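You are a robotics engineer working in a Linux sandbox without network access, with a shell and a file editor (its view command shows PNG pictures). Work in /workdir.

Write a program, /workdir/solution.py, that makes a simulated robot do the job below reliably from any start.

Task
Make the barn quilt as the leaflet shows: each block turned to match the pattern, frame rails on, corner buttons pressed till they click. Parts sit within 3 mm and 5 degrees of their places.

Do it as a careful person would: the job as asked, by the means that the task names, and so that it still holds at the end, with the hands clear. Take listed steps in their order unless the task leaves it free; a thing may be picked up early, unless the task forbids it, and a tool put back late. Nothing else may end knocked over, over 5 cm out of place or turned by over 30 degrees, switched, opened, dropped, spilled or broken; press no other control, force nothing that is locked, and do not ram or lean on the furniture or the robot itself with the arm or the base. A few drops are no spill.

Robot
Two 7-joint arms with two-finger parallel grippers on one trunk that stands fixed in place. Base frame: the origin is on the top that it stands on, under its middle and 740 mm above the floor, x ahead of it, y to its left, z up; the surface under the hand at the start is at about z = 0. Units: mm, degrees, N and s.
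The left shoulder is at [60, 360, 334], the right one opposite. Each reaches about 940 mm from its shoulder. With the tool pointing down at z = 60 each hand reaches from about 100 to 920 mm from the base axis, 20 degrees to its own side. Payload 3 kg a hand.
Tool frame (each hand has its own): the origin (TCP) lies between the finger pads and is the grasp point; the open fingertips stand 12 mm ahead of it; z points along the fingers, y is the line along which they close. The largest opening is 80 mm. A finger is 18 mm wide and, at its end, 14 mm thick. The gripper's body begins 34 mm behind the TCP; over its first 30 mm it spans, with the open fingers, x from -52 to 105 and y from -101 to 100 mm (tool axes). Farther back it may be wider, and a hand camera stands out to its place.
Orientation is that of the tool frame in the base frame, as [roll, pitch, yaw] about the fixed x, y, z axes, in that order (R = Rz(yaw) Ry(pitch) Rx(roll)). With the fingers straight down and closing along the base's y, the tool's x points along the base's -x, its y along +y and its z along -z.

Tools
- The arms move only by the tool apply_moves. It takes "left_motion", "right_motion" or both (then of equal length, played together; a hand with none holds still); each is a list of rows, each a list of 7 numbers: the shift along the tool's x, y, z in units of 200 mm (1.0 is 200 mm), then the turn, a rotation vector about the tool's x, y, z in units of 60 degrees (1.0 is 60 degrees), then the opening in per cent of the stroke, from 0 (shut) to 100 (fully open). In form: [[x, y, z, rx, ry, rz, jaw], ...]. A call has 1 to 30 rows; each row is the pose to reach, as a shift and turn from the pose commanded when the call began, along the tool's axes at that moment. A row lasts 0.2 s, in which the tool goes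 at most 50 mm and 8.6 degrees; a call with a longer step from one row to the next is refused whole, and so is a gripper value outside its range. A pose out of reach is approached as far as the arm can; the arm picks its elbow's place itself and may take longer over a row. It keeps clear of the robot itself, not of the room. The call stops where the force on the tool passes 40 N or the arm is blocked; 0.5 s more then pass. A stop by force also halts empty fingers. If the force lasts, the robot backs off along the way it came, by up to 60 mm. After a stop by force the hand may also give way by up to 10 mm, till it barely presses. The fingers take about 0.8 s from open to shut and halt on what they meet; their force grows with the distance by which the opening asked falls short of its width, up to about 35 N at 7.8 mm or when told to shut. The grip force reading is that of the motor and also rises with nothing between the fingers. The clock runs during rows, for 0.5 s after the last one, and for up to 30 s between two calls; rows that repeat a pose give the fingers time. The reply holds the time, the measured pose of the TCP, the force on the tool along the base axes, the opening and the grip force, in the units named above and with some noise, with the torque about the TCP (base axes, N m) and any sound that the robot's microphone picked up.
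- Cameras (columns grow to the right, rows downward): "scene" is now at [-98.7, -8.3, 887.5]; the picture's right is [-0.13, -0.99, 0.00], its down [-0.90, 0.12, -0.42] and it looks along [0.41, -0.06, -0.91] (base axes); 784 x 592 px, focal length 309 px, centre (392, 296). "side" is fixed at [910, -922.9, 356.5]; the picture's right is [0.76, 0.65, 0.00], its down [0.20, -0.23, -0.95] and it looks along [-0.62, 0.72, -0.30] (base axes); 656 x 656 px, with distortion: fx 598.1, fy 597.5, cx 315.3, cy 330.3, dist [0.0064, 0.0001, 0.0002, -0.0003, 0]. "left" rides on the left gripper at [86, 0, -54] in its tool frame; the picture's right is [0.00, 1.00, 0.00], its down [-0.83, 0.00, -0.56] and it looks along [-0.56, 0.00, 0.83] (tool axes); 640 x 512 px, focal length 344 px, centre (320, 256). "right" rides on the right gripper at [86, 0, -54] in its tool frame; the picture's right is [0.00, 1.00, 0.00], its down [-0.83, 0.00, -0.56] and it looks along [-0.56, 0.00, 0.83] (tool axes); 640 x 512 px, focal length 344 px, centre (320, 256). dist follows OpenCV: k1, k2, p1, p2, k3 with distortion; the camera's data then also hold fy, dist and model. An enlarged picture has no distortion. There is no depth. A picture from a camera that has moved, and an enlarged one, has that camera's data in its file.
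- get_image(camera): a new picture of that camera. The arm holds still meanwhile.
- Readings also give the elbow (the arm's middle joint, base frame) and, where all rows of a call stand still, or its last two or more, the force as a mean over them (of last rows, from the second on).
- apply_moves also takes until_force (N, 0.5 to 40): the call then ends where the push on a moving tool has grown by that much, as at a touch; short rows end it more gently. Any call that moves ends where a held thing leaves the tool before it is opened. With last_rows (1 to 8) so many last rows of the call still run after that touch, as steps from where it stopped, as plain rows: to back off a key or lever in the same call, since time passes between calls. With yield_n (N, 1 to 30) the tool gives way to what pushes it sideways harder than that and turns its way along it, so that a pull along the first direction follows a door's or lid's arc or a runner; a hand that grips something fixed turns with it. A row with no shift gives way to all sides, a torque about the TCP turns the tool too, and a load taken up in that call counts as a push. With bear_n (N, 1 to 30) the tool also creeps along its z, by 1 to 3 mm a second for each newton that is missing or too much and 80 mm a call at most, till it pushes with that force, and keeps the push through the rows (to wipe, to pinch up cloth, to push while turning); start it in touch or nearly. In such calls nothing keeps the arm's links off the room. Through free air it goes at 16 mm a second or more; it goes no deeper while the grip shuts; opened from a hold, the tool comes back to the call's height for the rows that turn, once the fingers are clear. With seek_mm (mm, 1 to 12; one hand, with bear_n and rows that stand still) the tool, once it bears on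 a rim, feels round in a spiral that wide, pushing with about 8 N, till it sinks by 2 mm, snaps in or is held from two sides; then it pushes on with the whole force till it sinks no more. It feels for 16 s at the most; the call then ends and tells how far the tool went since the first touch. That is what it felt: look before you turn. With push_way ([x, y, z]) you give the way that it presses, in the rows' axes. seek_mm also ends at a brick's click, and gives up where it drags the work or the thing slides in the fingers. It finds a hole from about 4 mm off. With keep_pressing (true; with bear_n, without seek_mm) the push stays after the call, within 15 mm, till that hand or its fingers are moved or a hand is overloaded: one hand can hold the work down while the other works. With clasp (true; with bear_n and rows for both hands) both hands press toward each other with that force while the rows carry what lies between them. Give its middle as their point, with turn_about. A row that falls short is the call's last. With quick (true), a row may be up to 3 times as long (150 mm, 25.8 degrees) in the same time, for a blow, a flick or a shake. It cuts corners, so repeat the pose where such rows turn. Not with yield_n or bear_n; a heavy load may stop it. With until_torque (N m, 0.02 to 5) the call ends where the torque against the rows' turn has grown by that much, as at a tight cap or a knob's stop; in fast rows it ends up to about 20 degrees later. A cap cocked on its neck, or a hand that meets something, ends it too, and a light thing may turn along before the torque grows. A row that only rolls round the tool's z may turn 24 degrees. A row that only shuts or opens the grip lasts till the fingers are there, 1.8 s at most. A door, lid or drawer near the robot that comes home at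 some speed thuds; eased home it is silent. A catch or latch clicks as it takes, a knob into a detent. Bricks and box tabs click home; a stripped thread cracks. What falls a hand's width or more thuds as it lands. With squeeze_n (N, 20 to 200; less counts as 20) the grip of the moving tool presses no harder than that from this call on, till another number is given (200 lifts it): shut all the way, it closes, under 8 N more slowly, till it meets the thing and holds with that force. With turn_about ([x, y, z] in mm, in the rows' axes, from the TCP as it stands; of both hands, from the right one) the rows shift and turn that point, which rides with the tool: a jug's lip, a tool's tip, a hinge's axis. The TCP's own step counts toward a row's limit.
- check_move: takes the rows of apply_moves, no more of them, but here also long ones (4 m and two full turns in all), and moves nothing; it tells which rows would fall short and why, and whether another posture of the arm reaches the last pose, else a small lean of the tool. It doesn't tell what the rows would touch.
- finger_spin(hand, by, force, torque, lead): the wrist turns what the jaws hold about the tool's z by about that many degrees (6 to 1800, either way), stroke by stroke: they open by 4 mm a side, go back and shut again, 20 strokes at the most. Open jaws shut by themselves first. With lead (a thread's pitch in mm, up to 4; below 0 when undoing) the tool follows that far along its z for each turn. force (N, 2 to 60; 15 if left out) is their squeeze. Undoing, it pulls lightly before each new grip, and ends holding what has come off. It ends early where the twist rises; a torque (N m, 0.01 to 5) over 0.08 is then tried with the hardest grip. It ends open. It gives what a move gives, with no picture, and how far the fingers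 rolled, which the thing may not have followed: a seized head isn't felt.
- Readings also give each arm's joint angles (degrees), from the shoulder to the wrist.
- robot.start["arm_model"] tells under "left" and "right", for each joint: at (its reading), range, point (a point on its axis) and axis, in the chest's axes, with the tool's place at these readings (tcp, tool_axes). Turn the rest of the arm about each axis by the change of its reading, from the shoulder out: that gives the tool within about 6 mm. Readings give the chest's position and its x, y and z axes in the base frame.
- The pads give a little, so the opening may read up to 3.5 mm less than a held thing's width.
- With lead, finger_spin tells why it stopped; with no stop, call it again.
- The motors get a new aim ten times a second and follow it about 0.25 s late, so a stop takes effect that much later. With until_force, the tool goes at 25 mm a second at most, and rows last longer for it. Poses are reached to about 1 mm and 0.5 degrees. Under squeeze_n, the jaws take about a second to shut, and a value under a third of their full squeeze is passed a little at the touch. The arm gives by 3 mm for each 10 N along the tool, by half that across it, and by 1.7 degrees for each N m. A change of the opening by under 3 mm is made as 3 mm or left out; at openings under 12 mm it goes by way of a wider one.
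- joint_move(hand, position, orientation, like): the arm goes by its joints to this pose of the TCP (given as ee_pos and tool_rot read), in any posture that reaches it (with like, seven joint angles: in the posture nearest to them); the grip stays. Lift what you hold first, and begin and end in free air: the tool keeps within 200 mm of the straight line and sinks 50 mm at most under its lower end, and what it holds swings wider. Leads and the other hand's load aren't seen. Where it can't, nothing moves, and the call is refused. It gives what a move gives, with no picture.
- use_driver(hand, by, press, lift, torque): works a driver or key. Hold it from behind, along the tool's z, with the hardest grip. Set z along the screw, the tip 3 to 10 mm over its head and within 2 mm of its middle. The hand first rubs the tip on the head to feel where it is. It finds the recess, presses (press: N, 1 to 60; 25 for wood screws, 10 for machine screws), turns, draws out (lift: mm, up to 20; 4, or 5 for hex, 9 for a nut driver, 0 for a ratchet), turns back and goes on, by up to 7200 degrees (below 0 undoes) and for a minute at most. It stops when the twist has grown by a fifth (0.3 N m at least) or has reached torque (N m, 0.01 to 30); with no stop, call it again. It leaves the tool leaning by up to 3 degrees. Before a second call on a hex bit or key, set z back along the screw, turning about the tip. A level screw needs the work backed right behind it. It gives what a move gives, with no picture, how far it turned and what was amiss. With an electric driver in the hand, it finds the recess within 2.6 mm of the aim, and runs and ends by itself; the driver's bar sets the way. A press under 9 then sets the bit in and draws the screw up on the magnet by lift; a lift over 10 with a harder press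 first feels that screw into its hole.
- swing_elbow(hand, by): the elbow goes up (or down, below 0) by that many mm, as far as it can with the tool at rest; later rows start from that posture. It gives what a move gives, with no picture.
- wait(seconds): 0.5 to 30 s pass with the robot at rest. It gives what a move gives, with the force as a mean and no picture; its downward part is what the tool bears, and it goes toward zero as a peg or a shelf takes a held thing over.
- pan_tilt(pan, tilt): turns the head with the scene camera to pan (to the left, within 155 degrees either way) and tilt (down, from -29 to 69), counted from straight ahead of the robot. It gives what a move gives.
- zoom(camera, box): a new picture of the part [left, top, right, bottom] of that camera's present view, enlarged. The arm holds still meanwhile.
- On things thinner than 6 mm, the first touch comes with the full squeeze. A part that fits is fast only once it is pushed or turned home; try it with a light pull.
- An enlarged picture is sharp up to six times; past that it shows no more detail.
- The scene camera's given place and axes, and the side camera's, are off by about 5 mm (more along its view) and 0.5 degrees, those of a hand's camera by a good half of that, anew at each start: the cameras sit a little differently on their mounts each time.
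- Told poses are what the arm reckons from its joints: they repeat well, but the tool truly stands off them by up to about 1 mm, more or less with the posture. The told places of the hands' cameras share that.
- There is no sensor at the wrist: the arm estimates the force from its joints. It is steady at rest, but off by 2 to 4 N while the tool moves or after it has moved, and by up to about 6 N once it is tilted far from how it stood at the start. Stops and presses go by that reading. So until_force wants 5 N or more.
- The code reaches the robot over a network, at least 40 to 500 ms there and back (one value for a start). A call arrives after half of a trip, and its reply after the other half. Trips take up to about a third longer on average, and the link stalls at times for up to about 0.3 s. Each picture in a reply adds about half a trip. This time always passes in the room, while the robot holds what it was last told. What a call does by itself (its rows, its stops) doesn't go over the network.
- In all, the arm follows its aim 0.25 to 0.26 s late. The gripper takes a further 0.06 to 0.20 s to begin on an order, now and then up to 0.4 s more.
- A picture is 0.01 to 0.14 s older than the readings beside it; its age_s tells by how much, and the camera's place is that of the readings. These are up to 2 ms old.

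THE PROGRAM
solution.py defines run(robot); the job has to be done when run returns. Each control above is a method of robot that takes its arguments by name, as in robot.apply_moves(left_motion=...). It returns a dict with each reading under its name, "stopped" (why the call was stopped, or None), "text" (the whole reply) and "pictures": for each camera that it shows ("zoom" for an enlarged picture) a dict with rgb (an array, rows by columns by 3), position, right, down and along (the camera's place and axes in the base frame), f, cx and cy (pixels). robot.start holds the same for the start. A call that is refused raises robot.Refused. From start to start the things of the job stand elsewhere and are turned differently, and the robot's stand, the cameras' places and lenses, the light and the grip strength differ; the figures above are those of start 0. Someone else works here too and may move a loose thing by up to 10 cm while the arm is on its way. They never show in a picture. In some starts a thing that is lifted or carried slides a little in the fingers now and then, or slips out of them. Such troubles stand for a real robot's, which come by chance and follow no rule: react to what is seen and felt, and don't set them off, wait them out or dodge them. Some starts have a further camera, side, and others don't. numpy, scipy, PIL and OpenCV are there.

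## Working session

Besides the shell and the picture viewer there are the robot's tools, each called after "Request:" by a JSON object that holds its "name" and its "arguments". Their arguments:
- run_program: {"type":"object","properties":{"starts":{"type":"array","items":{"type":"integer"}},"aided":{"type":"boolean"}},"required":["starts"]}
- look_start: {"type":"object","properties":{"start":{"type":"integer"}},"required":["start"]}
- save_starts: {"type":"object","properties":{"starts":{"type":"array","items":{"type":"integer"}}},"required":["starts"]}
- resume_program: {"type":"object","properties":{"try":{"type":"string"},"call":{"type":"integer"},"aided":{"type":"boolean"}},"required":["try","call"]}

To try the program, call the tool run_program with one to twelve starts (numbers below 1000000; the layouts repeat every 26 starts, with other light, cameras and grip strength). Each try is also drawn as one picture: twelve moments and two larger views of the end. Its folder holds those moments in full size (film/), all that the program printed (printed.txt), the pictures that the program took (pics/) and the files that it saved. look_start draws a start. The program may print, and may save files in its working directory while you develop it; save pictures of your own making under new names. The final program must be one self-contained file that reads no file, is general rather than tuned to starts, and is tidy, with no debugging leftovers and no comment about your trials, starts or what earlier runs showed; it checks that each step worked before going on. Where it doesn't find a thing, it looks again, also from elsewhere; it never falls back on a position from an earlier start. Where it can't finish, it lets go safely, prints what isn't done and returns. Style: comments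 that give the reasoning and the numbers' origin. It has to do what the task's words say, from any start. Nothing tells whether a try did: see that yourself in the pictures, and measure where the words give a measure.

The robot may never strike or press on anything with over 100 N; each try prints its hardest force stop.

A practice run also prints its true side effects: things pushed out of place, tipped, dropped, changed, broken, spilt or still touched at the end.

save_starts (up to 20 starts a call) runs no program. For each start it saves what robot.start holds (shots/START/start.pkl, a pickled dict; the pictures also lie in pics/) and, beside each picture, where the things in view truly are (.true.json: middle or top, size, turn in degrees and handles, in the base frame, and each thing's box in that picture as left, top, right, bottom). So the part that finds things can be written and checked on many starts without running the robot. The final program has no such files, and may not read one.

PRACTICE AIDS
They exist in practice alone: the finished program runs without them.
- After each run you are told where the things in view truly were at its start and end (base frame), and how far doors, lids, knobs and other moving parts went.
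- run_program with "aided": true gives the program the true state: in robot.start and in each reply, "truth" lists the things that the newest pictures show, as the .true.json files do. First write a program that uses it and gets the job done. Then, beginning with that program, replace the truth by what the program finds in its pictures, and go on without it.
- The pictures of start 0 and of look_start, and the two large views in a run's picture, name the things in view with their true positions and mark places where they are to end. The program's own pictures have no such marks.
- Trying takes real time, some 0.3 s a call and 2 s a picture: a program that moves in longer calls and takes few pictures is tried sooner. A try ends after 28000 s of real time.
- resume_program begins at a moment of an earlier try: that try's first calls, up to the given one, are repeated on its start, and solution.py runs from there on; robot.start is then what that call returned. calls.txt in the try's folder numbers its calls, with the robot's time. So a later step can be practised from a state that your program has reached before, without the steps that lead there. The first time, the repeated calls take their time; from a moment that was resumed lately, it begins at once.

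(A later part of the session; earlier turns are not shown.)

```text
truly, at the end (base frame, mm): quilt backing board middle [367.0, -204.0, 14.0], turned -39.0 degrees; yellow block middle [158.0, -43.0, 10.0], turned -42.0 degrees; blue striped block middle [147.0, -183.0, 10.0], turned 83.0 degrees; blue striped block middle [107.0, 196.0, 10.0], turned -147.0 degrees; blue striped block middle [199.0, 204.0, 10.0], turned -179.0 degrees; blue striped block middle [30.0, -187.0, 10.0], turned -134.0 degrees; red triangle block middle [168.0, 98.0, 10.0], turned 141.0 degrees; red triangle block middle [79.0, -96.0, 10.0], turned -63.0 degrees; red triangle block middle [429.0, -626.0, 10.0], turned -147.0 degrees; red triangle block middle [349.0, -566.0, 10.0], turned 46.0 degrees; green frame rail middle [379.0, -422.0, 10.0], turned 62.0 degrees; green frame rail middle [486.0, -407.0, 10.0], turned 46.0 degrees; green frame rail middle [488.0, -470.0, 10.0], turned 50.0 degrees; green frame rail middle [556.0, -545.0, 10.0], turned 35.0 degrees; white corner button middle [491.0, -285.0, 16.0], turned -34.0 degrees; white corner button middle [600.0, -252.0, 16.0], turned -36.0 degrees
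73 s: the right hand has set a blue striped block aside
106 s: the right hand has set a blue striped block aside
128 s: a part has slipped out of the fingers
192 s: the right hand has set a red triangle block aside
227 s: the right hand has set a red triangle block aside
265 s: the right hand has set a red triangle block aside
268 s: no yellow block can be reached
276 s: no yellow block can be reached
286 s: no yellow block can be reached
295 s: no yellow block can be reached
304 s: no yellow block can be reached
314 s: no yellow block can be reached
323 s: no yellow block can be reached
332 s: no yellow block can be reached
341 s: no yellow block can be reached
350 s: no yellow block can be reached
359 s: no yellow block can be reached
368 s: no yellow block can be reached
377 s: no yellow block can be reached
386 s: no yellow block can be reached
386 s: not done: 1 x yellow block, 4 x blue striped block, 4 x red triangle block, 4 x frame rail, 4 x corner button

start 132: the program ran to its end; ended at 939 s after 644 calls; force stops 0; side effects: none; picture: runs/026_start132/film.png
truly, at the start (base frame, mm): quilt backing board middle [246.0, -206.0, 14.0], turned -70.0 degrees; yellow block middle [303.0, 64.0, 10.0], turned -78.0 degrees; blue striped block middle [143.0, -30.0, 10.0], turned -7.0 degrees; blue striped block middle [285.0, 153.0, 10.0], turned -109.0 degrees; blue striped block middle [438.0, 59.0, 10.0], turned 119.0 degrees; blue striped block middle [120.0, 74.0, 10.0], turned 154.0 degrees; red triangle block middle [370.0, 146.0, 10.0], turned 114.0 degrees; red triangle block middle [208.0, 44.0, 10.0], turned -90.0 degrees; red triangle block middle [245.0, -31.0, 10.0], turned 163.0 degrees; red triangle block middle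 [337.0, -13.0, 10.0], turned -22.0 degrees; green frame rail middle [263.0, -374.0, 10.0], turned 7.0 degrees; green frame rail middle [257.0, -437.0, 10.0], turned 3.0 degrees; green frame rail middle [238.0, -498.0, 10.0], turned 4.0 degrees; green frame rail middle [248.0, -571.0, 10.0], turned 2.0 degrees; white corner button middle [417.0, -359.0, 16.0], turned -88.0 degrees; white corner button middle [436.0, -434.0, 16.0], turned -109.0 degrees
truly, at the end (base frame, mm): quilt backing board middle [333.0, -176.0, 14.0], turned -82.0 degrees; yellow block middle [334.0, -176.0, 22.0], turned 9.0 degrees; blue striped block middle [341.0, -226.0, 22.0], turned 8.0 degrees; blue striped block middle [326.0, -127.0, 22.0], turned -171.0 degrees; blue striped block middle [383.0, -169.0, 22.0], turned 99.0 degrees; blue striped block middle [284.0, -183.0, 22.0], turned -82.0 degrees; red triangle block middle [291.0, -233.0, 22.0], turned 9.0 degrees; red triangle block middle [277.0, -134.0, 22.0], turned -82.0 degrees; red triangle block middle [375.0, -120.0, 22.0], turned -172.0 degrees; red triangle block middle [390.0, -218.0, 22.0], turned 98.0 degrees; green frame rail middle [321.0, -90.0, 22.0], turned 8.0 degrees; green frame rail middle [247.0, -189.0, 22.0], turned 98.0 degrees; green frame rail middle [420.0, -163.0, 22.0], turned 99.0 degrees; green frame rail middle [346.0, -263.0, 22.0], turned 9.0 degrees; white corner button middle [433.0, -250.0, 28.0], turned -81.0 degrees; white corner button middle [407.0, -77.0, 28.0], turned -70.0 degrees
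56 s: the board is slid into easy reach
95 s: a yellow block is in place
130 s: a blue striped block is in place
168 s: a blue striped block is in place
184 s: a part has slipped out of the fingers
246 s: the blue striped block does not sit in its place
284 s: the blue striped block does not sit in its place
332 s: the right hand has set a blue striped block aside
373 s: a blue striped block is in place
412 s: a blue striped block is in place
448 s: a red triangle block is in place
484 s: a red triangle block is in place
525 s: a red triangle block is in place
571 s: a red triangle block is in place
617 s: a frame rail is in place
655 s: a frame rail is in place
664 s: the thing is not where it was
704 s: a frame rail is in place
744 s: a frame rail is in place
781 s: a corner button is in place
820 s: a corner button is in place
858 s: a corner button is in place
873 s: a part has slipped out of the fingers
932 s: a corner button is in place
938 s: the quilt is finished

start 133: the program ran to its end; ended at 756 s after 574 calls; force stops 2, the hardest at 40 N; side effects: none; picture: runs/026_start133/film.png
truly, at the start (base frame, mm): quilt backing board middle [249.0, -124.0, 14.0], turned -94.0 degrees; yellow block middle [296.0, 146.0, 10.0], turned -97.0 degrees; blue striped block middle [212.0, 84.0, 10.0], turned 11.0 degrees; blue striped block middle [304.0, 279.0, 10.0], turned -122.0 degrees; blue striped block middle [425.0, 160.0, 10.0], turned 59.0 degrees; blue striped block middle [124.0, 247.0, 10.0], turned -149.0 degrees; red triangle block middle [513.0, 216.0, 10.0], turned 124.0 degrees; red triangle block middle [90.0, 142.0, 10.0], turned -80.0 degrees; red triangle block middle [294.0, 64.0, 10.0], turned 179.0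 degrees; red triangle block middle [426.0, 35.0, 10.0], turned 5.0 degrees; green frame rail middle [226.0, -281.0, 10.0], turned 3.0 degrees; green frame rail middle [253.0, -337.0, 10.0], turned -5.0 degrees; green frame rail middle [226.0, -388.0, 10.0], turned 1.0 degrees; green frame rail middle [172.0, -460.0, 10.0], turned 15.0 degrees; white corner button middle [337.0, -288.0, 16.0], turned -71.0 degrees; white corner button middle [431.0, -319.0, 16.0], turned -76.0 degrees
truly, at the end (base frame, mm): quilt backing board middle [262.0, -96.0, 14.0], turned -94.0 degrees; yellow block middle [262.0, -96.0, 22.0], turned -94.0 degrees; blue striped block middle [312.0, -99.0, 22.0], turned 86.0 degrees; blue striped block middle [212.0, -92.0, 22.0], turned -94.0 degrees; blue striped block middle [265.0, -46.0, 22.0], turned 176.0 degrees; blue striped block middle [258.0, -146.0, 22.0], turned -4.0 degrees; red triangle block middle [215.0, -42.0, 22.0], turned -94.0 degrees; red triangle block middle [209.0, -142.0, 22.0], turned -4.0 degrees; red triangle block middle [315.0, -49.0, 22.0], turned 176.0 degrees; red triangle block middle [308.0, -149.0, 22.0], turned 86.0 degrees; green frame rail middle [256.0, -183.0, 22.0], turned -4.0 degrees; green frame rail middle [268.0, -8.0, 22.0], turned -4.0 degrees; green frame rail middle [349.0, -102.0, 22.0], turned 86.0 degrees; green frame rail middle [175.0, -89.0, 22.0], turned 86.0 degrees; white corner button middle [343.0, -189.0, 28.0], turned -106.0 degrees; white corner button middle [168.0, -177.0, 28.0], turned 131.0 degrees
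51 s: the board is slid into easy reach
85 s: a yellow block is in place
120 s: a blue striped block is in place
158 s: a blue striped block is in place
196 s: a blue striped block is in place
221 s: the right hand has set a blue striped block aside
259 s: a blue striped block is in place
295 s: a red triangle block is in place
336 s: a red triangle block is in place
370 s: a red triangle block is in place
406 s: a red triangle block is in place
416 s: the fingers met something on the way down
471 s: a frame rail is in place
506 s: a frame rail is in place
542 s: a frame rail is in place
564 s: the right hand has set a frame rail aside
605 s: a frame rail is in place
641 s: a corner button is in place
672 s: a corner button is in place
710 s: a corner button is in place
750 s: a corner button is in place
756 s: the quilt is finished

start 134: the program ran to its end; ended at 864 s after 568 calls; force stops 0; side effects: none; picture: runs/026_start134/film.png
truly, at the start (base frame, mm): quilt backing board middle [240.0, -89.0, 14.0], turned -93.0 degrees; yellow block middle [297.0, 169.0, 10.0], turned -83.0 degrees; blue striped block middle [177.0, 67.0, 10.0], turned 26.0 degrees; blue striped block middle [286.0, 286.0, 10.0], turned -112.0 degrees; blue striped block middle [445.0, 164.0, 10.0], turned 90.0 degrees; blue striped block middle [85.0, 108.0, 10.0], turned 163.0 degrees; red triangle block middle [469.0, 246.0, 10.0], turned 99.0 degrees; red triangle block middle [158.0, 187.0, 10.0], turned -82.0 degrees; red triangle block middle [294.0, 89.0, 10.0], turned 178.0 degrees; red triangle block middle [406.0, 85.0, 10.0], turned 7.0 degrees; green frame rail middle [261.0, -270.0, 10.0], turned 13.0 degrees; green frame rail middle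 [241.0, -329.0, 10.0], turned -2.0 degrees; green frame rail middle [252.0, -397.0, 10.0], turned -7.0 degrees; green frame rail middle [260.0, -466.0, 10.0], turned -14.0 degrees; white corner button middle [413.0, -232.0, 16.0], turned -123.0 degrees; white corner button middle [413.0, -317.0, 16.0], turned -58.0 degrees
truly, at the end (base frame, mm): quilt backing board middle [253.0, -89.0, 14.0], turned -93.0 degrees; yellow block middle [253.0, -89.0, 22.0], turned -93.0 degrees; blue striped block middle [203.0, -86.0, 22.0], turned -93.0 degrees; blue striped block middle [256.0, -39.0, 22.0], turned 177.0 degrees; blue striped block middle [303.0, -91.0, 22.0], turned 87.0 degrees; blue striped block middle [251.0, -139.0, 22.0], turned -3.0 degrees; red triangle block middle [201.0, -136.0, 22.0], turned -3.0 degrees; red triangle block middle [206.0, -36.0, 22.0], turned -93.0 degrees; red triangle block middle [306.0, -41.0, 22.0], turned 177.0 degrees; red triangle block middle [301.0, -141.0, 22.0], turned 87.0 degrees; green frame rail middle [249.0, -176.0, 22.0], turned -3.0 degrees; green frame rail middle [166.0, -84.0, 22.0], turned 87.0 degrees; green frame rail middle [341.0, -93.0, 22.0], turned 87.0 degrees; green frame rail middle [258.0, -1.0, 22.0], turned -3.0 degrees; white corner button middle [345.0, -6.0, 28.0], turned -96.0 degrees; white corner button middle [170.0, 3.0, 28.0], turned 62.0 degrees
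62 s: the board is slid into easy reach
101 s: a yellow block is in place
142 s: a blue striped block is in place
184 s: a blue striped block is in place
223 s: a blue striped block is in place
266 s: a blue striped block is in place
307 s: a red triangle block is in place
346 s: a red triangle block is in place
388 s: a red triangle block is in place
406 s: a part has slipped out of the fingers
503 s: a red triangle block is in place
542 s: a frame rail is in place
588 s: a frame rail is in place
630 s: a frame rail is in place
656 s: the right hand has set a frame rail aside
698 s: a frame rail is in place
736 s: a corner button is in place
778 s: a corner button is in place
815 s: a corner button is in place
857 s: a corner button is in place
863 s: the quilt is finished

start 135: the program ran to its end; ended at 1080 s after 647 calls; force stops 1, the hardest at 40 N; side effects: none; picture: runs/026_start135/film.png
truly, at the start (base frame, mm): quilt backing board middle [301.0, -247.0, 14.0], turned -46.0 degrees; yellow block middle [184.0, -35.0, 10.0], turned -40.0 degrees; blue striped block middle [158.0, -174.0, 10.0], turned 53.0 degrees; blue striped block middle [85.0, 42.0, 10.0], turned -62.0 degrees; blue striped block middle [224.0, 26.0, 10.0], turned 124.0 degrees; blue striped block middle [20.0, -159.0, 10.0], turned -109.0 degrees; red triangle block middle [202.0, 144.0, 10.0], turned 168.0 degrees; red triangle block middle [75.0, -65.0, 10.0], turned -28.0 degrees; red triangle block middle [207.0, -123.0, 10.0], turned -131.0 degrees; red triangle block middle [299.0, -28.0, 10.0], turned 41.0 degrees; green frame rail middle [401.0, -391.0, 10.0], turned 68.0 degrees; green frame rail middle [493.0, -412.0, 10.0], turned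 49.0 degrees; green frame rail middle [529.0, -448.0, 10.0], turned 42.0 degrees; green frame rail middle [578.0, -524.0, 10.0], turned 52.0 degrees; white corner button middle [454.0, -184.0, 16.0], turned -20.0 degrees; white corner button middle [523.0, -274.0, 16.0], turned -68.0 degrees
truly, at the end (base frame, mm): quilt backing board middle [367.0, -213.0, 14.0], turned -47.0 degrees; yellow block middle [367.0, -212.0, 22.0], turned -46.0 degrees; blue striped block middle [401.0, -249.0, 22.0], turned 43.0 degrees; blue striped block middle [330.0, -247.0, 22.0], turned -47.0 degrees; blue striped block middle [403.0, -178.0, 22.0], turned 133.0 degrees; blue striped block middle [332.0, -176.0, 22.0], turned -136.0 degrees; red triangle block middle [369.0, -142.0, 22.0], turned -136.0 degrees; red triangle block middle [365.0, -283.0, 22.0], turned 43.0 degrees; red triangle block middle [296.0, -211.0, 22.0], turned -47.0 degrees; red triangle block middle [437.0, -215.0, 22.0], turned 134.0 degrees; green frame rail middle [427.0, -276.0, 22.0], turned 43.0 degrees; green frame rail middle [306.0, -149.0, 22.0], turned 44.0 degrees; green frame rail middle [430.0, -152.0, 22.0], turned 133.0 degrees; green frame rail middle [303.0, -273.0, 22.0], turned -47.0 degrees; white corner button middle [363.0, -336.0, 28.0], turned -34.0 degrees; white corner button middle [490.0, -216.0, 28.0], turned -59.0 degrees
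73 s: the right hand has set a corner button aside
100 s: the board is slid into easy reach
142 s: a yellow block is in place
183 s: a blue striped block is in place
225 s: a blue striped block is in place
269 s: a blue striped block is in place
298 s: the right hand has set a blue striped block aside
346 s: a blue striped block is in place
363 s: a part has slipped out of the fingers
426 s: a red triangle block is in place
470 s: a red triangle block is in place
541 s: the red triangle block does not sit in its place
588 s: the right hand has set a red triangle block aside
628 s: a red triangle block is in place
678 s: a red triangle block is in place
718 s: a frame rail is in place
735 s: a part has slipped out of the fingers
800 s: a frame rail is in place
844 s: a frame rail is in place
889 s: a frame rail is in place
931 s: a corner button is in place
977 s: a corner button is in place
1017 s: a corner button is in place
1071 s: a corner button is in place
1079 s: the quilt is finished

start 136: the program ran to its end; ended at 864 s after 577 calls; force stops 1, the hardest at 40 N; side effects: none; picture: runs/026_start136/film.png
truly, at the start (base frame, mm): quilt backing board middle [256.0, -210.0, 14.0], turned -88.0 degrees; yellow block middle [288.0, 48.0, 10.0], turned -80.0 degrees; blue striped block middle [120.0, -40.0, 10.0], turned 17.0 degrees; blue striped block middle [307.0, 158.0, 10.0], turned -105.0 degrees; blue striped block middle [386.0, 54.0, 10.0], turned 112.0 degrees; blue striped block middle [182.0, 179.0, 10.0], turned -175.0 degrees; red triangle block middle [391.0, 174.0, 10.0], turned 117.0 degrees; red triangle block middle [178.0, 80.0, 10.0], turned -86.0 degrees; red triangle block middle [292.0, -28.0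, 10.0], turned 177.0 degrees; red triangle block middle [392.0, -42.0, 10.0], turned -27.0 degrees; green frame rail middle [224.0, -360.0, 10.0], turned -1.0 degrees; green frame rail middle [195.0, -435.0, 10.0], turned -4.0 degrees; green frame rail middle [256.0, -484.0, 10.0], turned -3.0 degrees; green frame rail middle [243.0, -562.0, 10.0], turned 2.0 degrees; white corner button middle [419.0, -394.0, 16.0], turned -70.0 degrees; white corner button middle [371.0, -344.0, 16.0], turned -73.0 degrees
truly, at the end (base frame, mm): quilt backing board middle [330.0, -181.0, 14.0], turned -76.0 degrees; yellow block middle [330.0, -181.0, 22.0], turned -77.0 degrees; blue striped block middle [281.0, -192.0, 22.0], turned -76.0 degrees; blue striped block middle [342.0, -229.0, 22.0], turned 14.0 degrees; blue striped block middle [378.0, -169.0, 22.0], turned 104.0 degrees; blue striped block middle [318.0, -132.0, 22.0], turned -166.0 degrees; red triangle block middle [293.0, -241.0, 22.0], turned 14.0 degrees; red triangle block middle [390.0, -218.0, 22.0], turned 104.0 degrees; red triangle block middle [367.0, -121.0, 22.0], turned -167.0 degrees; red triangle block middle [270.0, -144.0, 22.0], turned -76.0 degrees; green frame rail middle [415.0, -160.0, 22.0], turned 104.0 degrees; green frame rail middle [245.0, -202.0, 22.0], turned 104.0 degrees; green frame rail middle [309.0, -96.0, 22.0], turned 14.0 degrees; green frame rail middle [350.0, -266.0, 22.0], turned 14.0 degrees; white corner button middle [435.0, -245.0, 28.0], turned -57.0 degrees; white corner button middle [224.0, -116.0, 28.0], turned -30.0 degrees
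65 s: the right hand has set a red triangle block aside
88 s: the board is slid into easy reach
126 s: a yellow block is in place
164 s: a blue striped block is in place
204 s: a blue striped block is in place
247 s: a blue striped block is in place
275 s: the right hand has set a blue striped block aside
321 s: a blue striped block is in place
358 s: a red triangle block is in place
397 s: a red triangle block is in place
437 s: a red triangle block is in place
481 s: a red triangle block is in place
525 s: a frame rail is in place
565 s: a frame rail is in place
606 s: a frame rail is in place
622 s: the right arm does not stand as planned
656 s: the right hand has set a frame rail aside
697 s: a frame rail is in place
733 s: a corner button is in place
777 s: a corner button is in place
814 s: a corner button is in place
857 s: a corner button is in place
863 s: the quilt is finished

start 137: the program ran to its end; ended at 987 s after 620 calls; force stops 0; side effects: none; picture: runs/026_start137/film.png
truly, at the start (base frame, mm): quilt backing board middle [294.0, -103.0, 14.0], turned -81.0 degrees; yellow block middle [287.0, 142.0, 10.0], turned -97.0 degrees; blue striped block middle [160.0, 75.0, 10.0], turned 7.0 degrees; blue striped block middle [310.0, 288.0, 10.0], turned -88.0 degrees; blue striped block middle [382.0, 154.0, 10.0], turned 65.0 degrees; blue striped block middle [168.0, 269.0, 10.0], turned -137.0 degrees; red triangle block middle [472.0, 238.0, 10.0], turned 88.0 degrees; red triangle block middle [114.0, 153.0, 10.0], turned -120.0 degrees; red triangle block middle [294.0, 56.0, 10.0], turned -173.0 degrees; red triangle block middle [458.0, 68.0, 10.0], turned 12.0 degrees; green frame rail middle [242.0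, -279.0, 10.0], turned 2.0 degrees; green frame rail middle [223.0, -336.0, 10.0], turned -9.0 degrees; green frame rail middle [250.0, -390.0, 10.0], turned 0.0 degrees; green frame rail middle [246.0, -472.0, 10.0], turned 2.0 degrees; white corner button middle [385.0, -263.0, 16.0], turned -68.0 degrees; white corner button middle [431.0, -291.0, 16.0], turned -104.0 degrees
truly, at the end (base frame, mm): quilt backing board middle [294.0, -104.0, 14.0], turned -81.0 degrees; yellow block middle [294.0, -105.0, 22.0], turned -81.0 degrees; blue striped block middle [302.0, -154.0, 22.0], turned 9.0 degrees; blue striped block middle [287.0, -55.0, 22.0], turned -171.0 degrees; blue striped block middle [344.0, -97.0, 22.0], turned 99.0 degrees; blue striped block middle [245.0, -112.0, 22.0], turned -81.0 degrees; red triangle block middle [252.0, -162.0, 22.0], turned 9.0 degrees; red triangle block middle [237.0, -63.0, 22.0], turned -81.0 degrees; red triangle block middle [336.0, -47.0, 22.0], turned -171.0 degrees; red triangle block middle [351.0, -146.0, 22.0], turned 99.0 degrees; green frame rail middle [281.0, -18.0, 22.0], turned 9.0 degrees; green frame rail middle [208.0, -118.0, 22.0], turned 99.0 degrees; green frame rail middle [381.0, -91.0, 22.0], turned 99.0 degrees; green frame rail middle [308.0, -191.0, 22.0], turned 9.0 degrees; white corner button middle [394.0, -177.0, 28.0], turned -59.0 degrees; white corner button middle [367.0, -5.0, 28.0], turned -65.0 degrees
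75 s: a yellow block is in place
113 s: a blue striped block is in place
157 s: a blue striped block is in place
199 s: a blue striped block is in place
229 s: the right hand has set a blue striped block aside
271 s: a blue striped block is in place
309 s: a red triangle block is in place
347 s: a red triangle block is in place
388 s: a red triangle block is in place
406 s: a part has slipped out of the fingers
501 s: a red triangle block is in place
519 s: a part has slipped out of the fingers
583 s: a frame rail is in place
621 s: a frame rail is in place
664 s: a frame rail is in place
706 s: a frame rail is in place
745 s: a corner button is in place
786 s: a corner button is in place
830 s: a corner button is in place
847 s: a part has slipped out of the fingers
907 s: the right hand has set a corner button aside
980 s: a corner button is in place
986 s: the quilt is finished

start 138: the program ran to its end; ended at 925 s after 570 calls; force stops 0; side effects: none; picture: runs/026_start138/film.png
truly, at the start (base frame, mm): quilt backing board middle [300.0, -243.0, 14.0], turned -43.0 degrees; yellow block middle [170.0, -34.0, 10.0], turned -28.0 degrees; blue striped block middle [148.0, -191.0, 10.0], turned 49.0 degrees; blue striped block middle [106.0, 53.0, 10.0], turned -55.0 degrees; blue striped block middle [232.0, 33.0, 10.0], turned 109.0 degrees; blue striped block middle [-17.0, -106.0, 10.0], turned -162.0 degrees; red triangle block middle [272.0, 149.0, 10.0], turned 149.0 degrees; red triangle block middle [105.0, -82.0, 10.0], turned -23.0 degrees; red triangle block middle [222.0, -103.0, 10.0], turned -122.0 degrees; red triangle block middle [310.0, -14.0, 10.0], turned 24.0 degrees; green frame rail middle [359.0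, -431.0, 10.0], turned 61.0 degrees; green frame rail middle [479.0, -415.0, 10.0], turned 38.0 degrees; green frame rail middle [492.0, -494.0, 10.0], turned 40.0 degrees; green frame rail middle [548.0, -547.0, 10.0], turned 39.0 degrees; white corner button middle [578.0, -258.0, 16.0], turned -72.0 degrees; white corner button middle [472.0, -345.0, 16.0], turned -80.0 degrees
truly, at the end (base frame, mm): quilt backing board middle [344.0, -198.0, 14.0], turned -42.0 degrees; yellow block middle [344.0, -198.0, 22.0], turned -42.0 degrees; blue striped block middle [381.0, -232.0, 22.0], turned 48.0 degrees; blue striped block middle [311.0, -235.0, 22.0], turned -42.0 degrees; blue striped block middle [378.0, -162.0, 22.0], turned 138.0 degrees; blue striped block middle [307.0, -165.0, 22.0], turned -132.0 degrees; red triangle block middle [415.0, -195.0, 22.0], turned 137.0 degrees; red triangle block middle [347.0, -269.0, 22.0], turned 48.0 degrees; red triangle block middle [274.0, -202.0, 22.0], turned -42.0 degrees; red triangle block middle [341.0, -128.0, 22.0], turned -132.0 degrees; green frame rail middle [279.0, -139.0, 22.0], turned 48.0 degrees; green frame rail middle [409.0, -257.0, 22.0], turned 48.0 degrees; green frame rail middle [403.0, -134.0, 22.0], turned 138.0 degrees; green frame rail middle [285.0, -263.0, 22.0], turned -42.0 degrees; white corner button middle [221.0, -204.0, 28.0], turned -54.0 degrees; white corner button middle [338.0, -75.0, 28.0], turned -32.0 degrees
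63 s: the board is slid into easy reach
107 s: a yellow block is in place
149 s: a blue striped block is in place
193 s: a blue striped block is in place
248 s: the right hand has set a blue striped block aside
296 s: a blue striped block is in place
329 s: the right hand has set a blue striped block aside
376 s: a blue striped block is in place
418 s: a red triangle block is in place
461 s: a red triangle block is in place
503 s: a red triangle block is in place
546 s: a red triangle block is in place
585 s: a frame rail is in place
627 s: a frame rail is in place
669 s: a frame rail is in place
713 s: a frame rail is in place
756 s: a corner button is in place
800 s: a corner button is in place
846 s: a corner button is in place
873 s: the right hand has set a corner button aside
918 s: a corner button is in place
924 s: the quilt is finished

start 139: the program ran to its end; ended at 1068 s after 725 calls; force stops 0; side effects: none; picture: runs/026_start139/film.png
truly, at the start (base frame, mm): quilt backing board middle [367.0, -203.0, 14.0], turned -40.0 degrees; yellow block middle [175.0, -29.0, 10.0], turned -30.0 degrees; blue striped block middle [115.0, -210.0, 10.0], turned 19.0 degrees; blue striped block middle [88.0, 31.0, 10.0], turned -45.0 degrees; blue striped block middle [243.0, 59.0, 10.0], turned 135.0 degrees; blue striped block middle [15.0, -167.0, 10.0], turned -166.0 degrees; red triangle block middle [260.0, 166.0, 10.0], turned 103.0 degrees; red triangle block middle [65.0, -100.0, 10.0], turned -23.0 degrees; red triangle block middle [236.0, -96.0, 10.0], turned -150.0 degrees; red triangle block middle [296.0, 19.0, 10.0], turned 41.0 degrees; green frame rail middle [392.0, -402.0, 10.0], turned 31.0 degrees; green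 frame rail middle [456.0, -442.0, 10.0], turned 46.0 degrees; green frame rail middle [487.0, -477.0, 10.0], turned 40.0 degrees; green frame rail middle [498.0, -582.0, 10.0], turned 16.0 degrees; white corner button middle [477.0, -291.0, 16.0], turned -52.0 degrees; white corner button middle [566.0, -402.0, 16.0], turned -17.0 degrees
truly, at the end (base frame, mm): quilt backing board middle [367.0, -218.0, 14.0], turned -28.0 degrees; yellow block middle [367.0, -218.0, 22.0], turned -118.0 degrees; blue striped block middle [411.0, -241.0, 22.0], turned 62.0 degrees; blue striped block middle [323.0, -194.0, 22.0], turned -118.0 degrees; blue striped block middle [343.0, -262.0, 22.0], turned -28.0 degrees; blue striped block middle [390.0, -174.0, 22.0], turned 152.0 degrees; red triangle block middle [387.0, -285.0, 22.0], turned 62.0 degrees; red triangle block middle [299.0, -238.0, 22.0], turned -29.0 degrees; red triangle block middle [346.0, -150.0, 22.0], turned -118.0 degrees; red triangle block middle [434.0, -198.0, 22.0], turned 152.0 degrees; green frame rail middle [444.0, -259.0, 22.0], turned 62.0 degrees; green frame rail middle [290.0, -176.0, 22.0], turned 62.0 degrees; green frame rail middle [325.0, -295.0, 22.0], turned -28.0 degrees; green frame rail middle [408.0, -141.0, 22.0], turned 152.0 degrees; white corner button middle [485.0, -182.0, 28.0], turned -20.0 degrees; white corner button middle [402.0, -336.0, 28.0], turned -18.0 degrees
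67 s: the board is slid into easy reach
107 s: a yellow block is in place
138 s: the right hand has set a blue striped block aside
179 s: a blue striped block is in place
207 s: the right hand has set a blue striped block aside
248 s: a blue striped block is in place
286 s: the right hand has set a blue striped block aside
335 s: a blue striped block is in place
367 s: the right hand has set a blue striped block aside
404 s: a blue striped block is in place
439 s: a red triangle block is in place
447 s: the thing is not where it was
490 s: a red triangle block is in place
533 s: a red triangle block is in place
578 s: a red triangle block is in place
613 s: a frame rail is in place
654 s: a frame rail is in place
672 s: a part has slipped out of the fingers
719 s: the right hand has set a frame rail aside
768 s: the right hand has set a frame rail aside
813 s: the right hand has set a frame rail aside
869 s: a frame rail is in place
907 s: a frame rail is in place
943 s: a corner button is in place
981 s: a corner button is in place
1019 s: a corner button is in place
1062 s: a corner button is in place
1068 s: the quilt is finished
```

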